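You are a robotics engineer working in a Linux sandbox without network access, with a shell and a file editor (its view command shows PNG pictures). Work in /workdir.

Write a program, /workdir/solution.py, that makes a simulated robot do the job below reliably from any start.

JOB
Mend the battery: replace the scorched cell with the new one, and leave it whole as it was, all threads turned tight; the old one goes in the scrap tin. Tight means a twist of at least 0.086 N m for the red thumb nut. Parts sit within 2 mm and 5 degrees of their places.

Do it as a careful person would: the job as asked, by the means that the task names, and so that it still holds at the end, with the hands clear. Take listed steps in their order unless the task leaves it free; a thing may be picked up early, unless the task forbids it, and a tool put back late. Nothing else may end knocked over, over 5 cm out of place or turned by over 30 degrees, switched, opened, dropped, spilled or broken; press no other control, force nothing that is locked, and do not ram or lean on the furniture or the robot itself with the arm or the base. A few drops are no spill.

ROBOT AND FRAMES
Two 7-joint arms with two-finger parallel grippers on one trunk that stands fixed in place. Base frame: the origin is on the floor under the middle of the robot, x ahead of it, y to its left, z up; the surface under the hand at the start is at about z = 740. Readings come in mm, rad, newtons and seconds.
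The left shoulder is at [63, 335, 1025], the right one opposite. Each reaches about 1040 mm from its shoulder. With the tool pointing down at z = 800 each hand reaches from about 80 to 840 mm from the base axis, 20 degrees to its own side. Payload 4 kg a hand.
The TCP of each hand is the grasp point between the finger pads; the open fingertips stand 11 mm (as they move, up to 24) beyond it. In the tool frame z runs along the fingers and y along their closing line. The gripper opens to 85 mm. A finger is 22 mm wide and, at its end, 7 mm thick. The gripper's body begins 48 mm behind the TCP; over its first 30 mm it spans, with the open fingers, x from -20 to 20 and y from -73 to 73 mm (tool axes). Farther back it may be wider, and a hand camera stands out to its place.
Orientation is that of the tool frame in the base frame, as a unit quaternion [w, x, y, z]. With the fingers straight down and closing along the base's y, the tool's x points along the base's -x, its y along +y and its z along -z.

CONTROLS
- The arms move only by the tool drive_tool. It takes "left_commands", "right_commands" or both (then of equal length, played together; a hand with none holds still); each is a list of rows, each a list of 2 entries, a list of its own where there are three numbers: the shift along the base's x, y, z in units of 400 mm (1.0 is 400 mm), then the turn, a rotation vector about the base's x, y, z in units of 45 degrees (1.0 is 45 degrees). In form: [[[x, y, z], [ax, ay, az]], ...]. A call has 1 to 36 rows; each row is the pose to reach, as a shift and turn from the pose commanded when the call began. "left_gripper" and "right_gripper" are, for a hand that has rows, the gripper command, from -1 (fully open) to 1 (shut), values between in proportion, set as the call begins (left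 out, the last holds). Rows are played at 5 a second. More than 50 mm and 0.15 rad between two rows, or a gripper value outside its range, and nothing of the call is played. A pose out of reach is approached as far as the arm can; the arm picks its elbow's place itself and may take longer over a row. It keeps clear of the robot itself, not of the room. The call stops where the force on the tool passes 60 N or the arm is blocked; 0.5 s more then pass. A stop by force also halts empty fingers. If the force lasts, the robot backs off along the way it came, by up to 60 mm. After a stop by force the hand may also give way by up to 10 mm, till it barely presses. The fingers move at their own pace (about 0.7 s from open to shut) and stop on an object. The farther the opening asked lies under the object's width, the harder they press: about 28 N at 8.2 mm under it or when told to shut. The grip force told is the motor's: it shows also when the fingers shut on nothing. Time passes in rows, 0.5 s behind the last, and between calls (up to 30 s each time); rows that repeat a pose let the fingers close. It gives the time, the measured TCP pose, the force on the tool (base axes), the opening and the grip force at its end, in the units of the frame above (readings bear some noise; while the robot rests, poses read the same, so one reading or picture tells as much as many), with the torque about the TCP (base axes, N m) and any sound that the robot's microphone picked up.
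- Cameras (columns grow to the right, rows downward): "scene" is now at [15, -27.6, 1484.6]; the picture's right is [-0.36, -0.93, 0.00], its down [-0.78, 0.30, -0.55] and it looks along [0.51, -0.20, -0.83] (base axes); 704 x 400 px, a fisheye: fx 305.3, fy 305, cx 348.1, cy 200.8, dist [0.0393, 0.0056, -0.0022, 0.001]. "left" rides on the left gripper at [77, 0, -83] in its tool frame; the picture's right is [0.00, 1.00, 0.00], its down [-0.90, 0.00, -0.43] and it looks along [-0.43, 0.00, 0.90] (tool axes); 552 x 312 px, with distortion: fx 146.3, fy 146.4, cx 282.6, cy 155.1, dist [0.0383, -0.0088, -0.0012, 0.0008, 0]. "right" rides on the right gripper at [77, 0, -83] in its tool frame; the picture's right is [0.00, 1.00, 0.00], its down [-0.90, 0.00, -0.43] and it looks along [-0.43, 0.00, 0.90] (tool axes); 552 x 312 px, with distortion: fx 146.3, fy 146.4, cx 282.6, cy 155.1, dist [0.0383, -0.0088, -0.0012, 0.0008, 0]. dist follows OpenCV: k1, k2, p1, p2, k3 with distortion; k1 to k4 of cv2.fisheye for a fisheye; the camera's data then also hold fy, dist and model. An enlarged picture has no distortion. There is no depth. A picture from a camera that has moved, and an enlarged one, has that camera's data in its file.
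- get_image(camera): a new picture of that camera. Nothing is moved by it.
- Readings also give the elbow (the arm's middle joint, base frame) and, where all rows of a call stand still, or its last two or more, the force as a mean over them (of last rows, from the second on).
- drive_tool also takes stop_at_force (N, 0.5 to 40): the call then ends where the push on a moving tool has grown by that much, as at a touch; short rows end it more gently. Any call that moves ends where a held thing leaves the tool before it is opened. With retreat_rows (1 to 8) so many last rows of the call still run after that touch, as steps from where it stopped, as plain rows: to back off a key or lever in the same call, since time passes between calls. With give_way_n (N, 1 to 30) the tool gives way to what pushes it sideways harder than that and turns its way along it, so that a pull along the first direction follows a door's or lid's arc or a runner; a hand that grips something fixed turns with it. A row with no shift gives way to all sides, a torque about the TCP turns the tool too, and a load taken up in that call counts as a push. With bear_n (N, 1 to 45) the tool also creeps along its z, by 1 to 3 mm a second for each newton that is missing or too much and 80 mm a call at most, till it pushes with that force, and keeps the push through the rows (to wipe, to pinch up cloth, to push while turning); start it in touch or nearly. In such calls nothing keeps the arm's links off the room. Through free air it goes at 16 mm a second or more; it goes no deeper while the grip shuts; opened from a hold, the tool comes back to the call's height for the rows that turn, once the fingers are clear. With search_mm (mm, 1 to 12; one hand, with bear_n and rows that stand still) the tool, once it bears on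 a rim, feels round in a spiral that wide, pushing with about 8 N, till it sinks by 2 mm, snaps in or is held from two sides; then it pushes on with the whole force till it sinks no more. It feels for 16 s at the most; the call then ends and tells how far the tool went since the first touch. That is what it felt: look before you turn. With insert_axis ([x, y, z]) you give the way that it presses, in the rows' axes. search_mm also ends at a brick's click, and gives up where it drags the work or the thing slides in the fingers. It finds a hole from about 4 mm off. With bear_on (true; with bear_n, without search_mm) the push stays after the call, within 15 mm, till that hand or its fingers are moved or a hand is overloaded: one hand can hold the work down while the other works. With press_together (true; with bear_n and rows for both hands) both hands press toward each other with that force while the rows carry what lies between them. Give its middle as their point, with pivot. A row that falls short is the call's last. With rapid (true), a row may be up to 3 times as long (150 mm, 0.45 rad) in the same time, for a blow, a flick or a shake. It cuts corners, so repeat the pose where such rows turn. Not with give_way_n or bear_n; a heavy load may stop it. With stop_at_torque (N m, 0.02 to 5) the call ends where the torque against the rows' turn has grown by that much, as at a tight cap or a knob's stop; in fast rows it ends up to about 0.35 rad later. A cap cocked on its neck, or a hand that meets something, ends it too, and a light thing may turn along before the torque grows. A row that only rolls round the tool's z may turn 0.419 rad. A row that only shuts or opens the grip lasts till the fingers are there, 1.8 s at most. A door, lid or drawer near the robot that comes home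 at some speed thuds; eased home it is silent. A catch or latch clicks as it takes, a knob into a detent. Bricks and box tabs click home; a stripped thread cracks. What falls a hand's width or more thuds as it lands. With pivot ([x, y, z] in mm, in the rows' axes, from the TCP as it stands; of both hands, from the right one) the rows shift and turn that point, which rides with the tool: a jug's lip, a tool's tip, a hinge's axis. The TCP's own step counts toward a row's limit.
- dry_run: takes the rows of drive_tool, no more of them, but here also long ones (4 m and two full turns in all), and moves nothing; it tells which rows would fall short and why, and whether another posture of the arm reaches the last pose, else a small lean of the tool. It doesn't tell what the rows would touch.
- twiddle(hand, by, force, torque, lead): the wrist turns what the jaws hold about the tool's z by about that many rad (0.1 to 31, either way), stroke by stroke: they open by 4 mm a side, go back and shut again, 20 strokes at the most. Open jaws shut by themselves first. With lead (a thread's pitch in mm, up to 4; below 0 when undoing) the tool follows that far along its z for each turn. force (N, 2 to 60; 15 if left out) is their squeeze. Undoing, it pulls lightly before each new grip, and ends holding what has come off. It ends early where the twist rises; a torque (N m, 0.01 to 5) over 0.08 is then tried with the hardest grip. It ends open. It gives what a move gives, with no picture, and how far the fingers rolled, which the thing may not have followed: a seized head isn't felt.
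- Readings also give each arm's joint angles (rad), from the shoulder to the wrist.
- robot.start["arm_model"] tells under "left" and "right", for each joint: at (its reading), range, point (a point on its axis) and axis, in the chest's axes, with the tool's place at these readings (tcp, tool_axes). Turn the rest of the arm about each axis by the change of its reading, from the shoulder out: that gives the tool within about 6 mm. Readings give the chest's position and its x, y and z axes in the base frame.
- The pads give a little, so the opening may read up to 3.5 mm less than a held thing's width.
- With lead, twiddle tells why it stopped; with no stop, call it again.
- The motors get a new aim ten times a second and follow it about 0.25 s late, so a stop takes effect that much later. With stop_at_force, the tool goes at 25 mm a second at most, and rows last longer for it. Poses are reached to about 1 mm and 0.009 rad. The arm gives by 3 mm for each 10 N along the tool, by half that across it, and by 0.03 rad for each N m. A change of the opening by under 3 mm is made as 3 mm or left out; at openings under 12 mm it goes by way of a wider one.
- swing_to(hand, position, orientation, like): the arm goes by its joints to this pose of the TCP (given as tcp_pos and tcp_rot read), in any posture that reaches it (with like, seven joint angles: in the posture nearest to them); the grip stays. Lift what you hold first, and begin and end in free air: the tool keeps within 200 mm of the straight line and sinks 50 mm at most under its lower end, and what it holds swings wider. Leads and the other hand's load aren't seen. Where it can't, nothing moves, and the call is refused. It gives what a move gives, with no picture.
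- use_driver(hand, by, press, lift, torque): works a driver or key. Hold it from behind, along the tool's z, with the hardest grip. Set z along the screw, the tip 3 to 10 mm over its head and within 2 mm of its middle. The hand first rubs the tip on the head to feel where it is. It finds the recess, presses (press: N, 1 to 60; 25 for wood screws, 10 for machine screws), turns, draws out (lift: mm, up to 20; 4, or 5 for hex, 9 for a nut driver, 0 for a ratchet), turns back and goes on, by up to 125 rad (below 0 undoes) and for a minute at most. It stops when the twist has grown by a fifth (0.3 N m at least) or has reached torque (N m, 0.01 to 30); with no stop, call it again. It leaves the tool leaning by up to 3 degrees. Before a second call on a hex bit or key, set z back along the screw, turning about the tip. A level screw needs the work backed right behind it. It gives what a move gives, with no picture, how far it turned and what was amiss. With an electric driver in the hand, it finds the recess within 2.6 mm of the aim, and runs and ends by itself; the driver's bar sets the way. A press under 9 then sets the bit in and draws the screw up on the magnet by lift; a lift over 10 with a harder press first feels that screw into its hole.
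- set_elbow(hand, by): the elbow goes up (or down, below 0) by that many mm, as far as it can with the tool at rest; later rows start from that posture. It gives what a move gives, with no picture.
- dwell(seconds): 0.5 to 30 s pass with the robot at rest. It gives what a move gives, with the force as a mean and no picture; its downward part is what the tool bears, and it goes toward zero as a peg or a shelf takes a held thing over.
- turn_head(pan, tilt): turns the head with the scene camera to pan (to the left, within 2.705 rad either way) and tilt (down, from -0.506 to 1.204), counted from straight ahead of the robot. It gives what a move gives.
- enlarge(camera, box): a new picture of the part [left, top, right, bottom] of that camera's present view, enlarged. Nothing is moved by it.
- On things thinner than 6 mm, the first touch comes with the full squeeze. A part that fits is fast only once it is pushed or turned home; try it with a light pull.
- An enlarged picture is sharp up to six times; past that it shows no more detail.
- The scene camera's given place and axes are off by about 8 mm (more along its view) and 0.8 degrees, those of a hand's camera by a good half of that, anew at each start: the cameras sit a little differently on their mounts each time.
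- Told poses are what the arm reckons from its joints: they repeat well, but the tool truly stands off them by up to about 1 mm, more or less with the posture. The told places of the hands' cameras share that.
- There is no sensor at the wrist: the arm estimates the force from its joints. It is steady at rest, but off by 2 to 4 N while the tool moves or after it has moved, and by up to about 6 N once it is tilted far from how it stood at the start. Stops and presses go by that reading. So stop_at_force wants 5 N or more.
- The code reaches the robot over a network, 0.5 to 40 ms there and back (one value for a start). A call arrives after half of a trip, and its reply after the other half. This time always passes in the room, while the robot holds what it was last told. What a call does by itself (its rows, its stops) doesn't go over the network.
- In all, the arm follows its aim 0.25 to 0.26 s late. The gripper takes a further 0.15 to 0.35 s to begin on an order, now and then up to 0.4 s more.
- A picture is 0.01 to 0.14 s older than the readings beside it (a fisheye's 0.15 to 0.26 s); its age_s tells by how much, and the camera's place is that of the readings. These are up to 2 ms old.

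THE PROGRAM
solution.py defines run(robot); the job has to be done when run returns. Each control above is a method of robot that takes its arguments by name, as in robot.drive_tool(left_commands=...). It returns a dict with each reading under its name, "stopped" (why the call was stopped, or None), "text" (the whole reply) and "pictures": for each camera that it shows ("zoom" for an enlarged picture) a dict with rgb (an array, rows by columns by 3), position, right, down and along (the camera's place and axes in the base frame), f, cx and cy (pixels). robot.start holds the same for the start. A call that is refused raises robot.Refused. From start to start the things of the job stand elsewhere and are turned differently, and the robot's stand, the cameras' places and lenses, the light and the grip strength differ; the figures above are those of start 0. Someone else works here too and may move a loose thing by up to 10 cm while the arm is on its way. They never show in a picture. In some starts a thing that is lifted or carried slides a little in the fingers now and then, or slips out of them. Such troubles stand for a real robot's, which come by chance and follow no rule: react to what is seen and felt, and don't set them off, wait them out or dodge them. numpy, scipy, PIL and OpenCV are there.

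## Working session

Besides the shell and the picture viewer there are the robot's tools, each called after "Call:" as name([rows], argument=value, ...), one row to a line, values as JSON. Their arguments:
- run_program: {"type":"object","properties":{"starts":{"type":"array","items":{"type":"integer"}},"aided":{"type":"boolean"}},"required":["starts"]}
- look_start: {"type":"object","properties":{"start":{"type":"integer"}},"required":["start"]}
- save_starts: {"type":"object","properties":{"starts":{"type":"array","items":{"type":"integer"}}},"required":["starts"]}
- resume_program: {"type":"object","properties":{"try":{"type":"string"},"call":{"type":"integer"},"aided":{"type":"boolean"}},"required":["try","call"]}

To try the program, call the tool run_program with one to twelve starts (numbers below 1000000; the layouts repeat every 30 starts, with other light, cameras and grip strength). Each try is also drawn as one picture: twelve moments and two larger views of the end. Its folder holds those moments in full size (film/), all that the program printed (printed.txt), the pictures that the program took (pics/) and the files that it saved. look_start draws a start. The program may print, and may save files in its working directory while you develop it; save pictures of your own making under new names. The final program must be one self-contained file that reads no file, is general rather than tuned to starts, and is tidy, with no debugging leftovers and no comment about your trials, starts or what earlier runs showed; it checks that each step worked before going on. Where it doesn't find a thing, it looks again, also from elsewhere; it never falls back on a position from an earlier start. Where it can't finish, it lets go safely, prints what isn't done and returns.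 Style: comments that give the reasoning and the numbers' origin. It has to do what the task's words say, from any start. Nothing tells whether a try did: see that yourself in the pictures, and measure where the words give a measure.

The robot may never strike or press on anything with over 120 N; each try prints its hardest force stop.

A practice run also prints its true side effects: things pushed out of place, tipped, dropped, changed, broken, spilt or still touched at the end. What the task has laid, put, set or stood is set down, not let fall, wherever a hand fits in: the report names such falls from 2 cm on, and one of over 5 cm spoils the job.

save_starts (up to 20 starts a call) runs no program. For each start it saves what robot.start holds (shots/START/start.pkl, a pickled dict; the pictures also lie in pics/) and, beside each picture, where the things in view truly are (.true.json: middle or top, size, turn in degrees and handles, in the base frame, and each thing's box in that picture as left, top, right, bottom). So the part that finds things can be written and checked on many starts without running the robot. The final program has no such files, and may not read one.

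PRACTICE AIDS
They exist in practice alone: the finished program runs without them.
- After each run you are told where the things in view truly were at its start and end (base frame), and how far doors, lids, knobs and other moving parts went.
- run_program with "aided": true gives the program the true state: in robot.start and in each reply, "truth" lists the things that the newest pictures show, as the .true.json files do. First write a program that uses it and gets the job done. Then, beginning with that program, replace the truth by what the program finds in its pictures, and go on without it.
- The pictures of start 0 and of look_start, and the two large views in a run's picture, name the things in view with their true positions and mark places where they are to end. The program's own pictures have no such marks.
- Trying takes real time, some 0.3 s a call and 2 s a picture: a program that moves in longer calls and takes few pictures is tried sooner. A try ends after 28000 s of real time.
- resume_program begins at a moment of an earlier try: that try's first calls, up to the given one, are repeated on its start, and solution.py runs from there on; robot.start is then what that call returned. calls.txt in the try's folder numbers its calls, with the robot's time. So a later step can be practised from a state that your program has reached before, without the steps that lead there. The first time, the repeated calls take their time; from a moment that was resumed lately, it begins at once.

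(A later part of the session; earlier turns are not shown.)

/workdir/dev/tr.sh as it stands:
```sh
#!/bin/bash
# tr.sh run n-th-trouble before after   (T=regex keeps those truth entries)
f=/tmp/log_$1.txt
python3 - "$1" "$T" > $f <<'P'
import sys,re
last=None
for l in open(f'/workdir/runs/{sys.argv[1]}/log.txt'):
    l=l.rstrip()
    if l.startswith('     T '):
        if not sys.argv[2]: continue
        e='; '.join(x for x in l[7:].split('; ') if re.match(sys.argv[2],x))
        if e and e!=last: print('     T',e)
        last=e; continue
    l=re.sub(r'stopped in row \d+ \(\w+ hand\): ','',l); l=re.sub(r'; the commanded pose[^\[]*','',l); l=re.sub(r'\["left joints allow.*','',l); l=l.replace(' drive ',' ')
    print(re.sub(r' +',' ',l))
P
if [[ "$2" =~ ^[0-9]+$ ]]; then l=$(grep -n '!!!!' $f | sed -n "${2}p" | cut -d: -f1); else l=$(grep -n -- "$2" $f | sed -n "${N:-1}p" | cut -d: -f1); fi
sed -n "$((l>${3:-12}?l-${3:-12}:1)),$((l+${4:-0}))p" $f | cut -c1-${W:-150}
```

Call:
run_program(starts=[120,121,122,123,124,125,126,127,128,129], aided=true)

```text
start 120: the program ran to its end; ended at 1359 s after 1000 calls; force stops 0; side effects: none; picture: runs/033_start120/film.png
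truly, at the start (base frame, mm): battery case middle [400.0, -468.0, 772.0], turned -85.0 degrees; battery case lid middle [400.0, -468.0, 797.0], turned -85.0 degrees; cell middle [535.0, -355.0, 759.0], turned 88.0 degrees; red thumb nut middle [395.0, -406.0, 793.0], turned -85.0 degrees; red thumb nut middle [406.0, -530.0, 793.0], turned -85.0 degrees; scrap tin top [516.0, -570.0, 754.0], turned -133.0 degrees; label middle [525.0, -190.0, 816.0], turned -90.0 degrees; label feeder middle [586.0, -190.0, 777.0], turned -90.0 degrees; mailer right back ear middle [512.0, -60.0, 741.0], turned to 0.0 degrees (shut 90.0, open 0.0); mailer right lid wing middle [600.0, -50.0, 741.0], turned to 0.0 degrees (shut 90.0, open 0.0); green kit board middle [464.0, -460.0, 748.0], turned -98.0 degrees; mailer right outer wall middle [425.0, -70.0, 741.0], turned to -0.0 degrees (shut 90.0, open 0.0); mailer right wall top middle [425.0, -105.0, 741.0], turned to 0.0 degrees (shut 90.0, open 0.0); mailer back wall middle [513.0, 50.0, 741.0], turned to -0.0 degrees (shut 90.0, open 0.0); mailer right inner wall middle [425.0, -139.0, 741.0], turned to 0.0 degrees (shut 90.0, open 0.0); mailer lid middle [599.0, 50.0, 741.0], turned to -0.0 degrees (shut 90.0, open 0.0)
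truly, at the end (base frame, mm): battery case middle [390.0, -470.0, 772.0], turned -80.0 degrees; white clamp bar middle [389.0, -470.0, 779.0], turned -80.0 degrees; battery case lid middle [474.0, -428.0, 764.0], turned -75.0 degrees; cell middle [384.0, -435.0, 765.0], turned -80.0 degrees; cell middle [390.0, -470.0, 765.0], turned -80.0 degrees; cell middle [396.0, -505.0, 765.0], turned -80.0 degrees; red thumb nut middle [508.0, -321.0, 756.0], turned 106.0 degrees; red thumb nut middle [343.0, -568.0, 756.0], turned 48.0 degrees; scorched cell middle [521.0, -580.0, 763.0], turned 136.0 degrees; scrap tin top [516.0, -569.0, 754.0], turned -133.0 degrees; green kit board middle [464.0, -460.0, 748.0], turned -98.0 degrees; scrap tin middle [516.0, -569.0, 761.0], turned -133.0 degrees; mailer front wall middle [337.0, 50.0, 741.0], turned to 0.0 degrees (shut 90.0, open 0.0); mailer middle [425.0, 50.0, 741.0], turned -90.0 degrees; mailer left front ear middle [338.0, 160.0, 741.0], turned to -0.0 degrees (shut 90.0, open 0.0); mailer left outer wall middle [425.0, 170.0, 741.0], turned to -0.0 degrees (shut 90.0, open 0.0)
truly, parts that move: mailer right back ear turns from 90 (shut) to 0 (open) degrees: 0 at the start, 0 to 0 on the way, 0 at the end; mailer right lid wing turns from 90 (shut) to 0 (open) degrees: 0 at the start, 0 to 0 on the way, 0 at the end; mailer right outer wall turns from 90 (shut) to 0 (open) degrees: -0 at the start, -0 to -0 on the way, -0 at the end; mailer right wall top turns from 90 (shut) to 0 (open) degrees: 0 at the start, 0 to 0 on the way, 0 at the end; mailer back wall turns from 90 (shut) to 0 (open) degrees: -0 at the start, -0 to -0 on the way, -0 at the end; mailer right inner wall turns from 90 (shut) to 0 (open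) degrees: 0 at the start, 0 to 0 on the way, 0 at the end; mailer lid turns from 90 (shut) to 0 (open) degrees: -0 at the start, -0 to -0 on the way, -0 at the end; mailer front wall turns from 90 (shut) to 0 (open) degrees: 0 at the start, 0 to 0 on the way, 0 at the end
take off the lid: it slipped out of the fingers
screw on the left nut: the left nut does not catch its thread
screw on the left nut: the left nut does not catch its thread
screw on the left nut: the left nut does not catch its thread
screw on the left nut: the left nut does not catch its thread
screw on the left nut: the left nut does not catch its thread
Not done: screw on the left nut; screw on the right nut; take the hands clear

start 121: the program ran to its end; ended at 1112 s after 549 calls; force stops 0; side effects: none; picture: runs/033_start121/film.png
truly, at the start (base frame, mm): battery case middle [404.0, -343.0, 772.0], turned -77.0 degrees; battery case lid middle [404.0, -343.0, 797.0], turned -77.0 degrees; cell middle [545.0, -385.0, 759.0], turned -144.0 degrees; red thumb nut middle [390.0, -283.0, 793.0], turned -77.0 degrees; red thumb nut middle [417.0, -404.0, 793.0], turned -77.0 degrees; scrap tin top [389.0, -548.0, 754.0], turned -42.0 degrees; label middle [475.0, -140.0, 816.0], turned -90.0 degrees; mailer right outer wall middle [375.0, -20.0, 741.0], turned to -0.0 degrees (shut 90.0, open 0.0); mailer right wall top middle [375.0, -55.0, 741.0], turned to 0.0 degrees (shut 90.0, open 0.0); mailer right inner wall middle [375.0, -89.0, 741.0], turned to 0.0 degrees (shut 90.0, open 0.0); mailer right back ear middle [462.0, -10.0, 741.0], turned to 0.0 degrees (shut 90.0, open 0.0); mailer right front ear middle [288.0, -10.0, 741.0], turned to -0.0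 degrees (shut 90.0, open 0.0); mailer middle [375.0, 100.0, 741.0], turned -90.0 degrees; mailer back wall middle [463.0, 100.0, 741.0], turned to -0.0 degrees (shut 90.0, open 0.0); mailer front wall middle [287.0, 100.0, 741.0], turned to 0.0 degrees (shut 90.0, open 0.0); microcontroller middle [375.0, -162.0, 748.0], turned -4.0 degrees
truly, at the end (base frame, mm): battery case middle [407.0, -344.0, 772.0], turned -80.0 degrees; battery case lid middle [406.0, -344.0, 797.0], turned -79.0 degrees; cell middle [407.0, -344.0, 765.0], turned -79.0 degrees; red thumb nut middle [396.0, -283.0, 793.0], turned -179.0 degrees; red thumb nut middle [418.0, -405.0, 793.0], turned -170.0 degrees; scorched cell middle [386.0, -552.0, 763.0], turned -131.0 degrees; scrap tin top [385.0, -551.0, 754.0], turned -41.0 degrees; green kit board middle [424.0, -421.0, 748.0], turned -102.0 degrees; scrap tin middle [385.0, -551.0, 761.0], turned -41.0 degrees; mailer middle [375.0, 100.0, 741.0], turned -90.0 degrees; mailer front wall middle [287.0, 100.0, 741.0], turned to 0.0 degrees (shut 90.0, open 0.0); mailer back wall middle [463.0, 100.0, 741.0], turned to -0.0 degrees (shut 90.0, open 0.0); mailer left outer wall middle [375.0, 220.0, 741.0], turned to -0.0 degrees (shut 90.0, open 0.0); mailer right outer wall middle [375.0, -20.0, 741.0], turned to -0.0 degrees (shut 90.0, open 0.0); mailer left front ear middle [288.0, 210.0, 741.0], turned to -0.0 degrees (shut 90.0, open 0.0); mailer left back ear middle [462.0, 210.0, 741.0], turned to 0.0 degrees (shut 90.0, open 0.0)
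truly, parts that move: mailer right outer wall turns from 90 (shut) to 0 (open) degrees: -0 at the start, -0 to -0 on the way, -0 at the end; mailer right wall top turns from 90 (shut) to 0 (open) degrees: 0 at the start, 0 to 0 on the way, 0 at the end; mailer right inner wall turns from 90 (shut) to 0 (open) degrees: 0 at the start, 0 to 0 on the way, 0 at the end; mailer right back ear turns from 90 (shut) to 0 (open) degrees: 0 at the start, 0 to 0 on the way, 0 at the end; mailer right front ear turns from 90 (shut) to 0 (open) degrees: -0 at the start, -0 to -0 on the way, -0 at the end; mailer back wall turns from 90 (shut) to 0 (open) degrees: -0 at the start, -0 to -0 on the way, -0 at the end; mailer front wall turns from 90 (shut) to 0 (open) degrees: 0 at the start, 0 to 0 on the way, 0 at the end; mailer left outer wall turns from 90 (shut) to 0 (open) degrees: -0 at the start, -0 to -0 on the way, -0 at the end
The battery is mended.

start 122: the program ran to its end; ended at 1228 s after 616 calls; force stops 0; side effects: none; picture: runs/033_start122/film.png
truly, at the start (base frame, mm): battery case middle [418.0, -406.0, 772.0], turned -102.0 degrees; battery case lid middle [418.0, -406.0, 797.0], turned -102.0 degrees; cell middle [573.0, -406.0, 759.0], turned -19.0 degrees; red thumb nut middle [431.0, -345.0, 793.0], turned -102.0 degrees; red thumb nut middle [405.0, -466.0, 793.0], turned -102.0 degrees; scrap tin top [411.0, -618.0, 754.0], turned -74.0 degrees; label middle [475.0, -190.0, 816.0], turned -90.0 degrees; mailer right outer wall middle [375.0, -70.0, 741.0], turned to -0.0 degrees (shut 90.0, open 0.0); mailer right wall top middle [375.0, -105.0, 741.0], turned to 0.0 degrees (shut 90.0, open 0.0); mailer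 right front ear middle [288.0, -60.0, 741.0], turned to -0.0 degrees (shut 90.0, open 0.0); mailer right back ear middle [462.0, -60.0, 741.0], turned to 0.0 degrees (shut 90.0, open 0.0); mailer right inner wall middle [375.0, -139.0, 741.0], turned to 0.0 degrees (shut 90.0, open 0.0); mailer middle [375.0, 50.0, 741.0], turned -90.0 degrees; mailer front wall middle [287.0, 50.0, 741.0], turned to 0.0 degrees (shut 90.0, open 0.0); mailer back wall middle [463.0, 50.0, 741.0], turned to -0.0 degrees (shut 90.0, open 0.0); microcontroller middle [375.0, -212.0, 748.0], turned -4.0 degrees
truly, at the end (base frame, mm): battery case middle [414.0, -399.0, 772.0], turned -99.0 degrees; battery case lid middle [414.0, -398.0, 797.0], turned -99.0 degrees; cell middle [414.0, -399.0, 765.0], turned -99.0 degrees; red thumb nut middle [423.0, -338.0, 793.0], turned -93.0 degrees; red thumb nut middle [405.0, -460.0, 793.0], turned 155.0 degrees; scorched cell middle [427.0, -614.0, 763.0], turned -165.0 degrees; scrap tin top [411.0, -619.0, 754.0], turned -75.0 degrees; green kit board middle [439.0, -479.0, 748.0], turned -91.0 degrees; scrap tin middle [411.0, -619.0, 761.0], turned -75.0 degrees; mailer middle [375.0, 50.0, 741.0], turned -90.0 degrees; mailer left outer wall middle [375.0, 170.0, 741.0], turned to -0.0 degrees (shut 90.0, open 0.0); mailer back wall middle [463.0, 50.0, 741.0], turned to -0.0 degrees (shut 90.0, open 0.0); mailer front wall middle [287.0, 50.0, 741.0], turned to 0.0 degrees (shut 90.0, open 0.0); mailer left wall top middle [375.0, 205.0, 741.0], turned to 0.0 degrees (shut 90.0, open 0.0); mailer left back ear middle [462.0, 160.0, 741.0], turned to 0.0 degrees (shut 90.0, open 0.0); mailer left front ear middle [288.0, 160.0, 741.0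], turned to -0.0 degrees (shut 90.0, open 0.0)
truly, parts that move: mailer right outer wall turns from 90 (shut) to 0 (open) degrees: -0 at the start, -0 to -0 on the way, -0 at the end; mailer right wall top turns from 90 (shut) to 0 (open) degrees: 0 at the start, 0 to 0 on the way, 0 at the end; mailer right front ear turns from 90 (shut) to 0 (open) degrees: -0 at the start, -0 to -0 on the way, -0 at the end; mailer right back ear turns from 90 (shut) to 0 (open) degrees: 0 at the start, 0 to 0 on the way, 0 at the end; mailer right inner wall turns from 90 (shut) to 0 (open) degrees: 0 at the start, 0 to 0 on the way, 0 at the end; mailer front wall turns from 90 (shut) to 0 (open) degrees: 0 at the start, 0 to 0 on the way, 0 at the end; mailer back wall turns from 90 (shut) to 0 (open) degrees: -0 at the start, -0 to -0 on the way, -0 at the end; mailer left outer wall turns from 90 (shut) to 0 (open) degrees: -0 at the start, -0 to -0 on the way, -0 at the end
The battery is mended.

start 123: the program ran to its end; ended at 1103 s after 542 calls; force stops 0; side effects: none; picture: runs/033_start123/film.png
truly, at the start (base frame, mm): battery case middle [462.0, -509.0, 772.0], turned -86.0 degrees; battery case lid middle [462.0, -509.0, 797.0], turned -86.0 degrees; cell middle [528.0, -358.0, 759.0], turned -127.0 degrees; red thumb nut middle [458.0, -448.0, 793.0], turned -86.0 degrees; red thumb nut middle [466.0, -571.0, 793.0], turned -86.0 degrees; scrap tin top [583.0, -601.0, 754.0], turned 115.0 degrees; label middle [575.0, -240.0, 816.0], turned -90.0 degrees; mailer right back ear middle [562.0, -110.0, 741.0], turned to 0.0 degrees (shut 90.0, open 0.0); mailer back wall middle [563.0, 0.0, 741.0], turned to -0.0 degrees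 (shut 90.0, open 0.0); mailer middle [475.0, 0.0, 741.0], turned -90.0 degrees; mailer right outer wall middle [475.0, -120.0, 741.0], turned to -0.0 degrees (shut 90.0, open 0.0); mailer right lid wing middle [650.0, -100.0, 741.0], turned to 0.0 degrees (shut 90.0, open 0.0); mailer right wall top middle [475.0, -155.0, 741.0], turned to 0.0 degrees (shut 90.0, open 0.0); mailer lid middle [649.0, 0.0, 741.0], turned to -0.0 degrees (shut 90.0, open 0.0); label feeder middle [636.0, -240.0, 777.0], turned -90.0 degrees; green kit board middle [522.0, -506.0, 748.0], turned -92.0 degrees
truly, at the end (base frame, mm): battery case middle [445.0, -512.0, 772.0], turned -89.0 degrees; battery case lid middle [444.0, -512.0, 797.0], turned -88.0 degrees; cell middle [445.0, -512.0, 765.0], turned -88.0 degrees; red thumb nut middle [443.0, -450.0, 793.0], turned -179.0 degrees; red thumb nut middle [446.0, -574.0, 793.0], turned 172.0 degrees; scorched cell middle [582.0, -603.0, 763.0], turned -154.0 degrees; scrap tin top [581.0, -602.0, 754.0], turned 116.0 degrees; green kit board middle [522.0, -506.0, 748.0], turned -92.0 degrees; scrap tin middle [581.0, -602.0, 761.0], turned 116.0 degrees; mailer left front ear middle [388.0, 110.0, 741.0], turned to -0.0 degrees (shut 90.0, open 0.0); mailer front wall middle [387.0, 0.0, 741.0], turned to 0.0 degrees (shut 90.0, open 0.0); mailer left outer wall middle [475.0, 120.0, 741.0], turned to -0.0 degrees (shut 90.0, open 0.0); mailer left wall top middle [475.0, 155.0, 741.0], turned to 0.0 degrees (shut 90.0, open 0.0); label middle [575.0, -240.0, 816.0], turned -90.0 degrees; mailer left inner wall middle [475.0, 189.0, 741.0], turned to 0.0 degrees (shut 90.0, open 0.0); mailer middle [475.0, 0.0, 741.0], turned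 -90.0 degrees
truly, parts that move: mailer right back ear turns from 90 (shut) to 0 (open) degrees: 0 at the start, 0 to 0 on the way, 0 at the end; mailer back wall turns from 90 (shut) to 0 (open) degrees: -0 at the start, -0 to -0 on the way, -0 at the end; mailer right outer wall turns from 90 (shut) to 0 (open) degrees: -0 at the start, -0 to -0 on the way, -0 at the end; mailer right lid wing turns from 90 (shut) to 0 (open) degrees: 0 at the start, 0 to 0 on the way, 0 at the end; mailer right wall top turns from 90 (shut) to 0 (open) degrees: 0 at the start, 0 to 0 on the way, 0 at the end; mailer lid turns from 90 (shut) to 0 (open) degrees: -0 at the start, -0 to -0 on the way, -0 at the end; mailer left front ear turns from 90 (shut) to 0 (open) degrees: -0 at the start, -0 to -0 on the way, -0 at the end; mailer front wall turns from 90 (shut) to 0 (open) degrees: 0 at the start, 0 to 0 on the way, 0 at the end
The battery is mended.

start 124: the program ran to its end; ended at 1339 s after 699 calls; force stops 0; side effects: none; picture: runs/033_start124/film.png
truly, at the start (base frame, mm): battery case middle [403.0, -558.0, 772.0], turned -94.0 degrees; battery case lid middle [403.0, -558.0, 797.0], turned -94.0 degrees; cell middle [403.0, -423.0, 759.0], turned -161.0 degrees; red thumb nut middle [407.0, -496.0, 793.0], turned -94.0 degrees; red thumb nut middle [399.0, -619.0, 793.0], turned -94.0 degrees; scrap tin top [559.0, -525.0, 754.0], turned -156.0 degrees; scrap tin middle [559.0, -525.0, 761.0], turned -156.0 degrees; label middle [525.0, -190.0, 816.0], turned -90.0 degrees; green kit board middle [438.0, -475.0, 748.0], turned -93.0 degrees; mailer right outer wall middle [425.0, -70.0, 741.0], turned to -0.0 degrees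 (shut 90.0, open 0.0); mailer right wall top middle [425.0, -105.0, 741.0], turned to 0.0 degrees (shut 90.0, open 0.0); mailer right inner wall middle [425.0, -139.0, 741.0], turned to 0.0 degrees (shut 90.0, open 0.0); mailer right back ear middle [512.0, -60.0, 741.0], turned to 0.0 degrees (shut 90.0, open 0.0); label feeder middle [586.0, -190.0, 777.0], turned -90.0 degrees; microcontroller middle [425.0, -212.0, 748.0], turned -4.0 degrees; mailer right front ear middle [338.0, -60.0, 741.0], turned to -0.0 degrees (shut 90.0, open 0.0)
truly, at the end (base frame, mm): battery case middle [397.0, -569.0, 772.0], turned -100.0 degrees; battery case lid middle [396.0, -568.0, 797.0], turned -100.0 degrees; cell middle [397.0, -569.0, 765.0], turned -100.0 degrees; red thumb nut middle [407.0, -508.0, 793.0], turned 178.0 degrees; red thumb nut middle [386.0, -630.0, 793.0], turned -121.0 degrees; scorched cell middle [553.0, -510.0, 763.0], turned 114.0 degrees; scrap tin top [559.0, -525.0, 754.0], turned -156.0 degrees; green kit board middle [438.0, -475.0, 748.0], turned -93.0 degrees; scrap tin middle [559.0, -525.0, 761.0], turned -156.0 degrees; mailer front wall middle [337.0, 50.0, 741.0], turned to 0.0 degrees (shut 90.0, open 0.0); mailer left front ear middle [338.0, 160.0, 741.0], turned to -0.0 degrees (shut 90.0, open 0.0); mailer middle [425.0, 50.0, 741.0], turned -90.0 degrees; mailer left outer wall middle [425.0, 170.0, 741.0], turned to -0.0 degrees (shut 90.0, open 0.0); mailer left wall top middle [425.0, 205.0, 741.0], turned to 0.0 degrees (shut 90.0, open 0.0); mailer back wall middle [513.0, 50.0, 741.0], turned to -0.0 degrees (shut 90.0, open 0.0); mailer left inner wall middle [425.0, 239.0, 741.0], turned to 0.0 degrees (shut 90.0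, open 0.0)
truly, parts that move: mailer right outer wall turns from 90 (shut) to 0 (open) degrees: -0 at the start, -0 to -0 on the way, -0 at the end; mailer right wall top turns from 90 (shut) to 0 (open) degrees: 0 at the start, 0 to 0 on the way, 0 at the end; mailer right inner wall turns from 90 (shut) to 0 (open) degrees: 0 at the start, 0 to 0 on the way, 0 at the end; mailer right back ear turns from 90 (shut) to 0 (open) degrees: 0 at the start, 0 to 0 on the way, 0 at the end; mailer right front ear turns from 90 (shut) to 0 (open) degrees: -0 at the start, -0 to -0 on the way, -0 at the end; mailer front wall turns from 90 (shut) to 0 (open) degrees: 0 at the start, 0 to 0 on the way, 0 at the end; mailer left front ear turns from 90 (shut) to 0 (open) degrees: -0 at the start, -0 to -0 on the way, -0 at the end; mailer left outer wall turns from 90 (shut) to 0 (open) degrees: -0 at the start, -0 to -0 on the way, -0 at the end
The battery is mended.

start 125: the program ran to its end; ended at 1170 s after 582 calls; force stops 0; side effects: none; picture: runs/033_start125/film.png
truly, at the start (base frame, mm): battery case middle [368.0, -444.0, 772.0], turned -78.0 degrees; battery case lid middle [368.0, -444.0, 797.0], turned -78.0 degrees; cell middle [556.0, -339.0, 759.0], turned -88.0 degrees; red thumb nut middle [356.0, -384.0, 793.0], turned -78.0 degrees; red thumb nut middle [381.0, -505.0, 793.0], turned -78.0 degrees; scrap tin top [424.0, -608.0, 754.0], turned -83.0 degrees; scrap tin middle [424.0, -608.0, 761.0], turned -83.0 degrees; label middle [475.0, -190.0, 816.0], turned -90.0 degrees; green kit board middle [423.0, -471.0, 748.0], turned -94.0 degrees; mailer right outer wall middle [375.0, -70.0, 741.0], turned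 to -0.0 degrees (shut 90.0, open 0.0); mailer middle [375.0, 50.0, 741.0], turned -90.0 degrees; mailer right wall top middle [375.0, -105.0, 741.0], turned to 0.0 degrees (shut 90.0, open 0.0); mailer right back ear middle [462.0, -60.0, 741.0], turned to 0.0 degrees (shut 90.0, open 0.0); mailer right front ear middle [288.0, -60.0, 741.0], turned to -0.0 degrees (shut 90.0, open 0.0); mailer right inner wall middle [375.0, -139.0, 741.0], turned to 0.0 degrees (shut 90.0, open 0.0); mailer back wall middle [463.0, 50.0, 741.0], turned to -0.0 degrees (shut 90.0, open 0.0)
truly, at the end (base frame, mm): battery case middle [377.0, -432.0, 772.0], turned -78.0 degrees; battery case lid middle [377.0, -431.0, 797.0], turned -78.0 degrees; cell middle [377.0, -432.0, 765.0], turned -78.0 degrees; red thumb nut middle [364.0, -371.0, 793.0], turned -153.0 degrees; red thumb nut middle [389.0, -492.0, 793.0], turned 152.0 degrees; scorched cell middle [420.0, -610.0, 763.0], turned 6.0 degrees; scrap tin top [420.0, -609.0, 754.0], turned -84.0 degrees; green kit board middle [423.0, -471.0, 748.0], turned -94.0 degrees; scrap tin middle [420.0, -609.0, 761.0], turned -84.0 degrees; mailer middle [375.0, 50.0, 741.0], turned -90.0 degrees; mailer left outer wall middle [375.0, 170.0, 741.0], turned to -0.0 degrees (shut 90.0, open 0.0); mailer front wall middle [287.0, 50.0, 741.0], turned to 0.0 degrees (shut 90.0, open 0.0); mailer back wall middle [463.0, 50.0, 741.0], turned to -0.0 degrees (shut 90.0, open 0.0); mailer left back ear middle [462.0, 160.0, 741.0], turned to 0.0 degrees (shut 90.0, open 0.0); mailer left wall top middle [375.0, 205.0, 741.0], turned to 0.0 degrees (shut 90.0, open 0.0); mailer left front ear middle [288.0, 160.0, 741.0], turned to -0.0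 degrees (shut 90.0, open 0.0)
truly, parts that move: mailer right outer wall turns from 90 (shut) to 0 (open) degrees: -0 at the start, -0 to -0 on the way, -0 at the end; mailer right wall top turns from 90 (shut) to 0 (open) degrees: 0 at the start, 0 to 0 on the way, 0 at the end; mailer right back ear turns from 90 (shut) to 0 (open) degrees: 0 at the start, 0 to 0 on the way, 0 at the end; mailer right front ear turns from 90 (shut) to 0 (open) degrees: -0 at the start, -0 to -0 on the way, -0 at the end; mailer right inner wall turns from 90 (shut) to 0 (open) degrees: 0 at the start, 0 to 0 on the way, 0 at the end; mailer back wall turns from 90 (shut) to 0 (open) degrees: -0 at the start, -0 to -0 on the way, -0 at the end; mailer left outer wall turns from 90 (shut) to 0 (open) degrees: -0 at the start, -0 to -0 on the way, -0 at the end; mailer front wall turns from 90 (shut) to 0 (open) degrees: 0 at the start, 0 to 0 on the way, 0 at the end
fit the new cell: it slipped out of the fingers
The battery is mended.

start 126: the program ran to its end; ended at 1105 s after 543 calls; force stops 0; side effects: none; picture: runs/033_start126/film.png
truly, at the start (base frame, mm): battery case middle [472.0, -565.0, 772.0], turned -82.0 degrees; battery case lid middle [472.0, -565.0, 797.0], turned -82.0 degrees; cell middle [518.0, -413.0, 759.0], turned -176.0 degrees; red thumb nut middle [464.0, -504.0, 793.0], turned -82.0 degrees; red thumb nut middle [480.0, -626.0, 793.0], turned -82.0 degrees; scrap tin top [623.0, -599.0, 754.0], turned 91.0 degrees; label middle [575.0, -240.0, 816.0], turned -90.0 degrees; mailer right back ear middle [562.0, -110.0, 741.0], turned to 0.0 degrees (shut 90.0, open 0.0); mailer back wall middle [563.0,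 0.0, 741.0], turned to -0.0 degrees (shut 90.0, open 0.0); mailer right outer wall middle [475.0, -120.0, 741.0], turned to -0.0 degrees (shut 90.0, open 0.0); mailer middle [475.0, 0.0, 741.0], turned -90.0 degrees; mailer right wall top middle [475.0, -155.0, 741.0], turned to 0.0 degrees (shut 90.0, open 0.0); mailer right lid wing middle [650.0, -100.0, 741.0], turned to 0.0 degrees (shut 90.0, open 0.0); label feeder middle [636.0, -240.0, 777.0], turned -90.0 degrees; mailer right inner wall middle [475.0, -189.0, 741.0], turned to 0.0 degrees (shut 90.0, open 0.0); mailer lid middle [649.0, 0.0, 741.0], turned to -0.0 degrees (shut 90.0, open 0.0)
truly, at the end (base frame, mm): battery case middle [472.0, -544.0, 772.0], turned -82.0 degrees; battery case lid middle [473.0, -544.0, 797.0], turned -82.0 degrees; cell middle [472.0, -544.0, 765.0], turned -82.0 degrees; red thumb nut middle [464.0, -483.0, 793.0], turned 176.0 degrees; red thumb nut middle [480.0, -605.0, 793.0], turned 145.0 degrees; scorched cell middle [621.0, -598.0, 763.0], turned -179.0 degrees; scrap tin top [621.0, -598.0, 754.0], turned 91.0 degrees; green kit board middle [525.0, -527.0, 748.0], turned -99.0 degrees; scrap tin middle [621.0, -598.0, 761.0], turned 91.0 degrees; mailer left front ear middle [388.0, 110.0, 741.0], turned to -0.0 degrees (shut 90.0, open 0.0); mailer front wall middle [387.0, 0.0, 741.0], turned to 0.0 degrees (shut 90.0, open 0.0); mailer left outer wall middle [475.0, 120.0, 741.0], turned to -0.0 degrees (shut 90.0, open 0.0); mailer left wall top middle [475.0, 155.0, 741.0], turned to 0.0 degrees (shut 90.0, open 0.0); mailer left inner wall middle [475.0, 189.0, 741.0], turned to 0.0 degrees (shut 90.0, open 0.0); mailer middle [475.0, 0.0, 741.0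], turned -90.0 degrees; label middle [575.0, -240.0, 816.0], turned -90.0 degrees
truly, parts that move: mailer right back ear turns from 90 (shut) to 0 (open) degrees: 0 at the start, 0 to 0 on the way, 0 at the end; mailer back wall turns from 90 (shut) to 0 (open) degrees: -0 at the start, -0 to -0 on the way, -0 at the end; mailer right outer wall turns from 90 (shut) to 0 (open) degrees: -0 at the start, -0 to -0 on the way, -0 at the end; mailer right wall top turns from 90 (shut) to 0 (open) degrees: 0 at the start, 0 to 0 on the way, 0 at the end; mailer right lid wing turns from 90 (shut) to 0 (open) degrees: 0 at the start, 0 to 0 on the way, 0 at the end; mailer right inner wall turns from 90 (shut) to 0 (open) degrees: 0 at the start, 0 to 0 on the way, 0 at the end; mailer lid turns from 90 (shut) to 0 (open) degrees: -0 at the start, -0 to -0 on the way, -0 at the end; mailer left front ear turns from 90 (shut) to 0 (open) degrees: -0 at the start, -0 to -0 on the way, -0 at the end
The battery is mended.

start 127: the program ran to its end; ended at 1115 s after 546 calls; force stops 0; side effects: none; picture: runs/033_start127/film.png
truly, at the start (base frame, mm): battery case middle [370.0, -423.0, 772.0], turned -76.0 degrees; battery case lid middle [370.0, -423.0, 797.0], turned -76.0 degrees; cell middle [491.0, -317.0, 759.0], turned -84.0 degrees; red thumb nut middle [356.0, -363.0, 793.0], turned -76.0 degrees; red thumb nut middle [385.0, -483.0, 793.0], turned -76.0 degrees; scrap tin top [492.0, -441.0, 754.0], turned -90.0 degrees; label middle [475.0, -140.0, 816.0], turned -90.0 degrees; mailer right wall top middle [375.0, -55.0, 741.0], turned to 0.0 degrees (shut 90.0, open 0.0); mailer right outer wall middle [375.0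, -20.0, 741.0], turned to -0.0 degrees (shut 90.0, open 0.0); mailer right inner wall middle [375.0, -89.0, 741.0], turned to 0.0 degrees (shut 90.0, open 0.0); mailer right front ear middle [288.0, -10.0, 741.0], turned to -0.0 degrees (shut 90.0, open 0.0); mailer right back ear middle [462.0, -10.0, 741.0], turned to 0.0 degrees (shut 90.0, open 0.0); microcontroller middle [375.0, -162.0, 748.0], turned -4.0 degrees; label feeder middle [536.0, -140.0, 777.0], turned -90.0 degrees; mailer middle [375.0, 100.0, 741.0], turned -90.0 degrees; mailer front wall middle [287.0, 100.0, 741.0], turned to 0.0 degrees (shut 90.0, open 0.0)
truly, at the end (base frame, mm): battery case middle [368.0, -426.0, 772.0], turned -77.0 degrees; battery case lid middle [368.0, -426.0, 797.0], turned -77.0 degrees; cell middle [368.0, -426.0, 765.0], turned -77.0 degrees; red thumb nut middle [354.0, -366.0, 793.0], turned -163.0 degrees; red thumb nut middle [382.0, -487.0, 793.0], turned 157.0 degrees; scorched cell middle [474.0, -441.0, 763.0], turned 0.0 degrees; scrap tin top [491.0, -441.0, 754.0], turned -89.0 degrees; green kit board middle [406.0, -416.0, 748.0], turned -84.0 degrees; scrap tin middle [491.0, -441.0, 761.0], turned -89.0 degrees; mailer middle [375.0, 100.0, 741.0], turned -90.0 degrees; mailer front wall middle [287.0, 100.0, 741.0], turned to 0.0 degrees (shut 90.0, open 0.0); mailer back wall middle [463.0, 100.0, 741.0], turned to -0.0 degrees (shut 90.0, open 0.0); mailer right outer wall middle [375.0, -20.0, 741.0], turned to -0.0 degrees (shut 90.0, open 0.0); mailer left outer wall middle [375.0, 220.0, 741.0], turned to -0.0 degrees (shut 90.0, open 0.0); mailer right front ear middle [288.0, -10.0, 741.0], turned to -0.0 degrees (shut 90.0, open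 0.0); mailer right back ear middle [462.0, -10.0, 741.0], turned to 0.0 degrees (shut 90.0, open 0.0)
truly, parts that move: mailer right wall top turns from 90 (shut) to 0 (open) degrees: 0 at the start, 0 to 0 on the way, 0 at the end; mailer right outer wall turns from 90 (shut) to 0 (open) degrees: -0 at the start, -0 to -0 on the way, -0 at the end; mailer right inner wall turns from 90 (shut) to 0 (open) degrees: 0 at the start, 0 to 0 on the way, 0 at the end; mailer right front ear turns from 90 (shut) to 0 (open) degrees: -0 at the start, -0 to -0 on the way, -0 at the end; mailer right back ear turns from 90 (shut) to 0 (open) degrees: 0 at the start, 0 to 0 on the way, 0 at the end; mailer front wall turns from 90 (shut) to 0 (open) degrees: 0 at the start, 0 to 0 on the way, 0 at the end; mailer back wall turns from 90 (shut) to 0 (open) degrees: -0 at the start, -0 to -0 on the way, -0 at the end; mailer left outer wall turns from 90 (shut) to 0 (open) degrees: -0 at the start, -0 to -0 on the way, -0 at the end
The battery is mended.

start 128: the program ran to its end; ended at 1164 s after 563 calls; force stops 0; side effects: none; picture: runs/033_start128/film.png
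truly, at the start (base frame, mm): battery case middle [469.0, -516.0, 772.0], turned -81.0 degrees; battery case lid middle [469.0, -516.0, 797.0], turned -81.0 degrees; cell middle [670.0, -337.0, 759.0], turned 74.0 degrees; red thumb nut middle [459.0, -455.0, 793.0], turned -81.0 degrees; red thumb nut middle [478.0, -577.0, 793.0], turned -81.0 degrees; scrap tin top [642.0, -503.0, 754.0], turned -128.0 degrees; green kit board middle [521.0, -494.0, 748.0], turned -91.0 degrees; label middle [575.0, -240.0, 816.0], turned -90.0 degrees; scrap tin middle [642.0, -503.0, 761.0], turned -128.0 degrees; mailer right outer wall middle [475.0, -120.0, 741.0], turned to -0.0 degrees (shut 90.0, open 0.0); mailer right front ear middle [388.0, -110.0, 741.0], turned to -0.0 degrees (shut 90.0, open 0.0); mailer right wall top middle [475.0, -155.0, 741.0], turned to 0.0 degrees (shut 90.0, open 0.0); mailer middle [475.0, 0.0, 741.0], turned -90.0 degrees; mailer front wall middle [387.0, 0.0, 741.0], turned to 0.0 degrees (shut 90.0, open 0.0); mailer right inner wall middle [475.0, -189.0, 741.0], turned to 0.0 degrees (shut 90.0, open 0.0); mailer right back ear middle [562.0, -110.0, 741.0], turned to 0.0 degrees (shut 90.0, open 0.0)
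truly, at the end (base frame, mm): battery case middle [479.0, -521.0, 772.0], turned -77.0 degrees; battery case lid middle [480.0, -521.0, 797.0], turned -78.0 degrees; cell middle [479.0, -521.0, 765.0], turned -78.0 degrees; red thumb nut middle [466.0, -460.0, 793.0], turned -167.0 degrees; red thumb nut middle [493.0, -581.0, 793.0], turned 146.0 degrees; scorched cell middle [632.0, -493.0, 763.0], turned -40.0 degrees; scrap tin top [642.0, -503.0, 754.0], turned -128.0 degrees; green kit board middle [521.0, -494.0, 748.0], turned -91.0 degrees; scrap tin middle [642.0, -503.0, 761.0], turned -128.0 degrees; mailer left front ear middle [388.0, 110.0, 741.0], turned to -0.0 degrees (shut 90.0, open 0.0); label middle [575.0, -240.0, 816.0], turned -90.0 degrees; mailer front wall middle [387.0, 0.0, 741.0], turned to 0.0 degrees (shut 90.0, open 0.0); mailer left outer wall middle [475.0, 120.0, 741.0], turned to -0.0 degrees (shut 90.0, open 0.0); mailer left wall top middle [475.0, 155.0, 741.0], turned to 0.0 degrees (shut 90.0, open 0.0); mailer left inner wall middle [475.0, 189.0, 741.0], turned to 0.0 degrees (shut 90.0, open 0.0); mailer middle [475.0, 0.0, 741.0], turned -90.0 degrees
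truly, parts that move: mailer right outer wall turns from 90 (shut) to 0 (open) degrees: -0 at the start, -0 to -0 on the way, -0 at the end; mailer right front ear turns from 90 (shut) to 0 (open) degrees: -0 at the start, -0 to -0 on the way, -0 at the end; mailer right wall top turns from 90 (shut) to 0 (open) degrees: 0 at the start, 0 to 0 on the way, 0 at the end; mailer front wall turns from 90 (shut) to 0 (open) degrees: 0 at the start, 0 to 0 on the way, 0 at the end; mailer right inner wall turns from 90 (shut) to 0 (open) degrees: 0 at the start, 0 to 0 on the way, 0 at the end; mailer right back ear turns from 90 (shut) to 0 (open) degrees: 0 at the start, 0 to 0 on the way, 0 at the end; mailer left front ear turns from 90 (shut) to 0 (open) degrees: -0 at the start, -0 to -0 on the way, -0 at the end; mailer left outer wall turns from 90 (shut) to 0 (open) degrees: -0 at the start, -0 to -0 on the way, -0 at the end
The battery is mended.

start 129: the program ran to its end; ended at 1157 s after 574 calls; force stops 0; side effects: none; picture: runs/033_start129/film.png
truly, at the start (base frame, mm): battery case middle [430.0, -461.0, 772.0], turned -96.0 degrees; battery case lid middle [430.0, -461.0, 797.0], turned -96.0 degrees; cell middle [497.0, -616.0, 759.0], turned 179.0 degrees; red thumb nut middle [436.0, -399.0, 793.0], turned -96.0 degrees; red thumb nut middle [423.0, -523.0, 793.0], turned -96.0 degrees; scrap tin top [587.0, -524.0, 754.0], turned -141.0 degrees; label middle [525.0, -190.0, 816.0], turned -90.0 degrees; mailer right outer wall middle [425.0, -70.0, 741.0], turned to -0.0 degrees (shut 90.0, open 0.0); mailer right wall top middle [425.0, -105.0, 741.0], turned to 0.0 degrees (shut 90.0, open 0.0); scrap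 tin middle [587.0, -524.0, 761.0], turned -141.0 degrees; mailer right back ear middle [512.0, -60.0, 741.0], turned to 0.0 degrees (shut 90.0, open 0.0); mailer right inner wall middle [425.0, -139.0, 741.0], turned to 0.0 degrees (shut 90.0, open 0.0); green kit board middle [474.0, -474.0, 748.0], turned -91.0 degrees; label feeder middle [586.0, -190.0, 777.0], turned -90.0 degrees; mailer right front ear middle [338.0, -60.0, 741.0], turned to -0.0 degrees (shut 90.0, open 0.0); microcontroller middle [425.0, -212.0, 748.0], turned -4.0 degrees
truly, at the end (base frame, mm): battery case middle [430.0, -449.0, 772.0], turned -96.0 degrees; battery case lid middle [431.0, -449.0, 797.0], turned -96.0 degrees; cell middle [430.0, -449.0, 765.0], turned -96.0 degrees; red thumb nut middle [437.0, -387.0, 793.0], turned 167.0 degrees; red thumb nut middle [423.0, -510.0, 793.0], turned -180.0 degrees; scorched cell middle [589.0, -524.0, 763.0], turned -51.0 degrees; scrap tin top [586.0, -523.0, 754.0], turned -141.0 degrees; green kit board middle [474.0, -474.0, 748.0], turned -91.0 degrees; scrap tin middle [586.0, -523.0, 761.0], turned -141.0 degrees; mailer front wall middle [337.0, 50.0, 741.0], turned to 0.0 degrees (shut 90.0, open 0.0); mailer left front ear middle [338.0, 160.0, 741.0], turned to -0.0 degrees (shut 90.0, open 0.0); mailer middle [425.0, 50.0, 741.0], turned -90.0 degrees; mailer left outer wall middle [425.0, 170.0, 741.0], turned to -0.0 degrees (shut 90.0, open 0.0); mailer left wall top middle [425.0, 205.0, 741.0], turned to 0.0 degrees (shut 90.0, open 0.0); mailer back wall middle [513.0, 50.0, 741.0], turned to -0.0 degrees (shut 90.0, open 0.0); mailer left inner wall middle [425.0, 239.0, 741.0], turned to 0.0 degrees (shut 90.0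, open 0.0)
truly, parts that move: mailer right outer wall turns from 90 (shut) to 0 (open) degrees: -0 at the start, -0 to -0 on the way, -0 at the end; mailer right wall top turns from 90 (shut) to 0 (open) degrees: 0 at the start, 0 to 0 on the way, 0 at the end; mailer right back ear turns from 90 (shut) to 0 (open) degrees: 0 at the start, 0 to 0 on the way, 0 at the end; mailer right inner wall turns from 90 (shut) to 0 (open) degrees: 0 at the start, 0 to 0 on the way, 0 at the end; mailer right front ear turns from 90 (shut) to 0 (open) degrees: -0 at the start, -0 to -0 on the way, -0 at the end; mailer front wall turns from 90 (shut) to 0 (open) degrees: 0 at the start, 0 to 0 on the way, 0 at the end; mailer left front ear turns from 90 (shut) to 0 (open) degrees: -0 at the start, -0 to -0 on the way, -0 at the end; mailer left outer wall turns from 90 (shut) to 0 (open) degrees: -0 at the start, -0 to -0 on the way, -0 at the end
put on the clamp bar: the clamp bar is no longer where it was seen
put on the clamp bar: the clamp bar is no longer where it was seen
The battery is mended.
```

```bash
cd /workdir && T='nut|lid|case' W=170 dev/tr.sh 033_start120 '==== 9' 0 135 | grep -v '^ [<>] find' | cut -c1-150 | sed -n '18,135p'
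```

```text
     T case 390 -470 772 y-80 t0; lid 390 -470 834 y-80 t0; nut 398 -584 756 y72 t0; nut 343 -568 756 y48 t0
 432 709s r 390.0 -470.1 856.1 y100.0 t0.1 w13.9 F [-1.2 -0.4 0.6] j7 -59 ey -406
 > check_grasp
 fit lid [433] 383.0 -471.2 799.5 y-79.9 t0.2 d [ 0. -7.1 -24.3] q0.67
 grasp [-0.3 7.2 56.6] [-0.2 -0.2 -0.1]
 > lower 390.0 -470.5 783.0 y-80.0 t0.0
     T case 390 -470 772 y-80 t0; lid 397 -469 833 y-80 t0; nut 398 -584 756 y72 t0; nut 343 -568 756 y48 t0
 434 710s r 396.6 -469.4 855.2 y100.1 t0.1 w13.9 F [-1.4 0. -0.1] j7 -59 ey -406
     T case 390 -470 772 y-80 t0; lid 397 -470 838 y-80 t0; nut 398 -584 756 y72 t0; nut 343 -568 756 y48 t0
 435 711s r 397.4 -470.0 860.4 y99.5 t0.1 w13.9 F [-1.8 0.9 -2.3] j7 -60 ey -404 g9.0
     T case 390 -470 772 y-80 t0; lid 396 -469 835 y-80 t0; nut 398 -584 756 y72 t0; nut 343 -568 756 y48 t0
 436 712s r 396.0 -468.8 856.7 y100.0 t0.6 w13.9 F [-0.3 0.9 0.1] j7 -59 ey -404 g9.0
     T case 390 -470 772 y-80 t0; lid 397 -469 831 y-80 t0; nut 398 -584 756 y72 t0; nut 343 -568 756 y48 t0
 437 713s r 397.1 -469.3 853.5 y100.1 t0.1 w13.9 F [-0.2 0.7 0.4] j7 -59 ey -407 g9.0
     T case 390 -470 772 y-80 t0; lid 397 -469 808 y-80 t0; nut 398 -584 756 y72 t0; nut 343 -568 756 y48 t0
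 438 716s r 397.5 -469.5 830.3 y99.5 t0.6 w13.9 F [0.6 0. 2.1] j7 -60 ey -412 g9.0
 < lower -9.333726877350045
 off [ 0.8 -0.3 -9.3]
     T case 390 -470 772 y-80 t0; lid 397 -469 834 y-80 t0; nut 398 -584 756 y72 t0; nut 343 -568 756 y48 t0
 439 717s r 397.1 -468.8 856.3 y99.5 t0.6 w13.9 F [-0.8 -1.2 -3.5] j7 -60 ey -403
     T case 390 -470 772 y-80 t0; lid 282 -490 834 y-80 t0; nut 398 -584 756 y72 t0; nut 343 -568 756 y48 t0
 440 719s r 281.7 -489.9 855.8 y100.2 t0.1 w13.9 F [ 0.5 0.8 -1.9] j7 -45 ey -399
 fit case [441] 390.2 -470.4 750.0 y-79.9 t0.0 d [0. 0.2 0. ] q0.76
     T case 390 -470 772 y-80 t0; lid 391 -470 834 y-80 t1; nut 398 -584 756 y72 t0; nut 343 -568 756 y48 t0
 442 720s r 390.7 -470.3 856.1 y100.1 t0.5 w13.9 F [ 1. 0.6 -2.1] j7 -58 ey -408
 > check_grasp
 fit lid [443] 386.8 -470.6 808.3 y-79.8 t0.5 d [0. 2.9 8.8] q0.67
 grasp [-0.2 4.2 47.8] [-0.2 -0.2 -0.1]
 > lower 390.2 -470.4 783.0 y-79.9 t0.0
     T case 390 -470 772 y-80 t0; lid 393 -470 834 y-80 t0; nut 398 -584 756 y72 t0; nut 343 -568 756 y48 t0
 444 722s r 393.4 -469.8 855.8 y100.1 t0.2 w13.9 F [ 1. 0.3 -3.3] j7 -59 ey -406
     T case 390 -470 772 y-80 t0; lid 395 -469 828 y-80 t0; nut 398 -584 756 y72 t0; nut 343 -568 756 y48 t0
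 445 722s r 394.9 -469.6 850.4 y99.7 t0.2 w13.9 F [ 1.6 -0.7 -0.5] j7 -60 ey -407 g9.0
     T case 390 -470 772 y-80 t0; lid 394 -470 826 y-80 t0; nut 398 -584 756 y72 t0; nut 343 -568 756 y48 t0
 446 724s r 393.6 -469.8 847.8 y100.1 t0.2 w13.9 F [2.4 0.6 0.4] j7 -59 ey -408 g9.0
     T case 390 -470 772 y-80 t0; lid 395 -470 823 y-80 t0; nut 398 -584 756 y72 t0; nut 343 -568 756 y48 t0
 447 725s r 394.6 -470.3 845.3 y100.2 t0.7 w13.9 F [ 0.2 0.5 -0.8] j7 -59 ey -408 g9.0
     T case 390 -470 772 y-80 t0; lid 395 -469 808 y-80 t0; nut 398 -584 756 y72 t0; nut 343 -568 756 y48 t0
 448 728s r 394.5 -469.6 829.5 y99.7 t0.3 w13.9 F [-0.4 -1.2 -0.5] j7 -60 ey -413 g9.0 STOP force
     T case 390 -470 772 y-80 t0; lid 395 -470 808 y-80 t0; nut 398 -584 756 y72 t0; nut 343 -568 756 y48 t0
 449 729s r 394.3 -470.1 829.8 y100.2 t0.3 w13.9 F [ 0.4 -0.5 -0.7] j7 -59 ey -415 g9.0 STOP force
 < lower -1.0143574076641926
 off [ 0.2 -0.2 -1. ]
     T case 390 -470 772 y-80 t0; lid 397 -469 807 y-80 t10; nut 398 -584 756 y72 t0; nut 343 -568 756 y48 t0
 450 730s r 394.4 -470.1 829.8 y100.2 t0.3 w23.3 F [ 0.8 -0.8 -1.6] j7 -59 ey -415
     T case 390 -470 772 y-80 t0; lid 398 -469 806 y-80 t14; nut 398 -584 756 y72 t0; nut 343 -568 756 y48 t0
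 451 731s r 394.3 -469.5 855.6 y100.1 t0.4 w23.3 F [ 1.2 0.6 -3.6] j7 -59 ey -406
==== 10 screw on the left nut attempt 0 call 451 t 731.0
 > start_nut left nut
 452 733s r 399.9 -584.0 855.8 y65.2 t0.2 w40.1 F [ 0.6 1.5 -2.3] j7 -72 ey -442
 fit left nut [453] 397.5 -585.5 750.0 y-115.0 t0.0 d [ 2.7 -1.5 0. ] q0.43
 > pick left nut 397.5 -585.5 750.0 y-115.0 t0.0
 454 734s r 397.7 -584.8 855.9 y64.7 t0.3 w35.3 F [ 0.6 0.9 -1.6] j7 -73 ey -440
 455 738s r 397.3 -585.6 786.0 y64.8 t0.1 w34.8 F [-0.6 -0.2 0.8] j7 -70 ey -471 g9.0
 456 740s r 397.7 -585.7 776.2 y64.8 t0.1 w34.8 F [-0.8 -0.4 1.5] j7 -72 ey -480 g9.0
 fit left nut [457] 397.7 -585.4 750.0 y-115.0 t0.0 d [-0.2 0.1 0. ] q0.73
     T case 390 -470 772 y-80 t0; lid 398 -469 806 y-80 t14; nut 398 -584 756 y72 t3; nut 343 -568 756 y48 t0
 458 741s r 397.7 -585.7 776.2 y65.3 t0.1 w22.1 F [-0.5 -0.7 1.3] j7 -71 ey -480
     T case 390 -470 772 y-80 t0; lid 398 -469 806 y-80 t14; nut 398 -584 780 y72 t3; nut 343 -568 756 y48 t0
 459 744s r 397.5 -585.9 800.0 y65.3 t0.1 w22.1 F [-1. 0.2 -4. ] j7 -72 ey -469
     T case 390 -470 772 y-80 t0; lid 398 -469 806 y-80 t14; nut 398 -584 836 y72 t3; nut 343 -568 756 y48 t0
 460 745s r 397.5 -586.1 855.9 y65.3 t0.1 w22.1 F [ 0.9 0.3 -0.5] j7 -72 ey -445
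     T case 390 -470 772 y-80 t0; lid 398 -469 806 y-80 t14; nut 391 -468 836 y72 t3; nut 343 -568 756 y48 t0
 461 746s r 390.2 -470.2 856.2 y65.3 t0.1 w22.1 F [-0.7 -0.5 -1.5] j7 -86 ey -384
 fit lid [462] 393.4 -471.8 783.0 y-79.7 t0.0 d [1.9 2.9 0. ] q0.54
     T case 390 -470 772 y-80 t0; lid 398 -469 806 y-80 t14; nut 381 -411 836 y-143 t2; nut 343 -568 756 y48 t0
 463 751s r 382.4 -410.7 855.3 y-149.6 t0.1 w22.1 F [-0.8 -1.5 0.2] j7 22 ey -444
 > check_grasp
 fit left nut [464] 382.7 -411.5 832.0 y30.0 t0.1 d [-0. -0.8 2.9] q0.90
 grasp [-0.1 0.8 23.3] [0.1 0.1 0.4]
 fit stud [465] 381.6 -411.4 794.0 y-0.0 t0.0 d [-0.7 -0.6 0. ] q0.24
 > lower 382.2 -410.8 791.9 y30.0 t0.0
     T case 390 -470 772 y-80 t0; lid 398 -469 806 y-80 t14; nut 380 -410 837 y-143 t2; nut 343 -568 756 y48 t0
 466 752s r 381.7 -410.4 856.3 y-149.7 t0.1 w22.1 F [-0.4 -1.4 -1. ] j7 22 ey -443
     T case 390 -470 772 y-80 t0; lid 398 -469 806 y-80 t14; nut 380 -410 806 y-143 t2; nut 343 -568 756 y48 t0
 467 754s r 381.4 -410.1 825.6 y-149.7 t0.1 w22.1 F [-1.3 2.7 0.2] j7 19 ey -450 g9.0
     T case 390 -470 772 y-80 t0; lid 396 -469 808 y-79 t0; nut 381 -410 804 y-142 t2; nut 343 -568 756 y48 t0
 468 755s r 382.3 -409.5 823.0 y-149.1 t0.5 w22.1 F [-2.8 1.7 3.5] j7 18 ey -449 g9.0
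     T case 390 -470 772 y-80 t0; lid 396 -469 808 y-79 t1; nut 381 -410 804 y-142 t0; nut 343 -568 756 y48 t0
 469 757s r 382.6 -409.6 822.7 y-149.6 t0.1 w21.6 F [-2.6 2.1 0.3] j7 18 ey -451 g9.0 STOP force
 > check_grasp
 fit left nut [470] 382.8 -410.2 799.8 y30.0 t0.1 d [0. 0.2 0.4] q0.87
 grasp [-0.1 0.6 22.9] [0.1 0.1 0.4]
 < lower 7.911516734482348
 off [0.5 0.7 7.9]
     T case 390 -470 772 y-80 t0; lid 411 -467 803 y-76 t14; nut 381 -410 837 y-142 t0; nut 343 -568 756 y48 t0
 471 758s r 382.7 -410.2 856.1 y-149.6 t0.1 w21.6 F [0. 1. 0.3] j7 23 ey -442
     T case 390 -470 772 y-80 t0; lid 411 -467 803 y-76 t14; nut 392 -472 837 y-142 t0; nut 343 -568 756 y48 t0
 472 759s r 393.8 -471.5 855.8 y-149.6 t0.1 w21.6 F [ 0.2 1.6 -0.9] j7 32 ey -472
 fit lid [473] 406.2 -467.5 783.0 y-76.0 t0.0 d [-2. 13.5 0. ] q0.48
     T case 390 -470 772 y-80 t0; lid 411 -467 803 y-76 t14; nut 404 -468 837 y-142 t0; nut 343 -568 756 y48 t0
 474 760s r 405.6 -467.4 856.1 y-149.6 t0.1 w21.6 F [-0.8 -0.2 -0.7] j7 31 ey -472
 fit lid [475] 406.2 -467.3 783.0 y-76.1 t0.0 d [-0.2 0. 0. ] q0.56
     T case 390 -470 772 y-80 t0; lid 411 -467 803 y-76 t14; nut 390 -407 836 y-141 t0; nut 343 -568 756 y48 t0
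 476 761s r 391.5 -407.0 855.7 y-148.3 t0.2 w21.6 F [-0.8 0.2 -1. ] j7 23 ey -441
 > check_grasp
 fit left nut [477] 391.8 -407.5 832.7 y31.3 t0.3 d [-0. 0.1 -0.1] q0.88
 grasp [-0.1 0.5 23. ] [0.1 0.1 0.4]
 fit stud [478] 392.7 -403.8 794.0 y-0.0 t0.0 d [1.4 3.3 0. ] q0.16
 > lower 391.3 -407.1 791.9 y31.3 t0.0
     T case 390 -470 772 y-80 t0; lid 411 -467 803 y-76 t14; nut 390 -407 837 y-141 t0; nut 343 -568 756 y48 t0
 479 762s r 391.4 -407.3 856.8 y-148.3 t0.2 w21.6 F [-1.6 0.9 -1.6] j7 24 ey -441
     T case 390 -470 772 y-80 t0; lid 411 -467 803 y-76 t14; nut 389 -406 805 y-141 t0; nut 343 -568 756 y48 t0
 480 764s r 390.7 -405.9 824.2 y-148.3 t0.4 w21.6 F [ 1. 1.3 -0.7] j7 19 ey -446 g9.0
     T case 390 -470 772 y-80 t0; lid 411 -467 804 y-76 t11; nut 390 -407 803 y-141 t0; nut 343 -568 756 y48 t0
 481 765s r 391.4 -406.4 822.8 y-148.3 t0.1 w21.6 F [1.4 1. 0.9] j7 20 ey -449 g9.0
     T case 390 -470 772 y-80 t0; lid 411 -467 805 y-76 t8; nut 390 -407 803 y-140 t0; nut 343 -568 756 y48 t0
```

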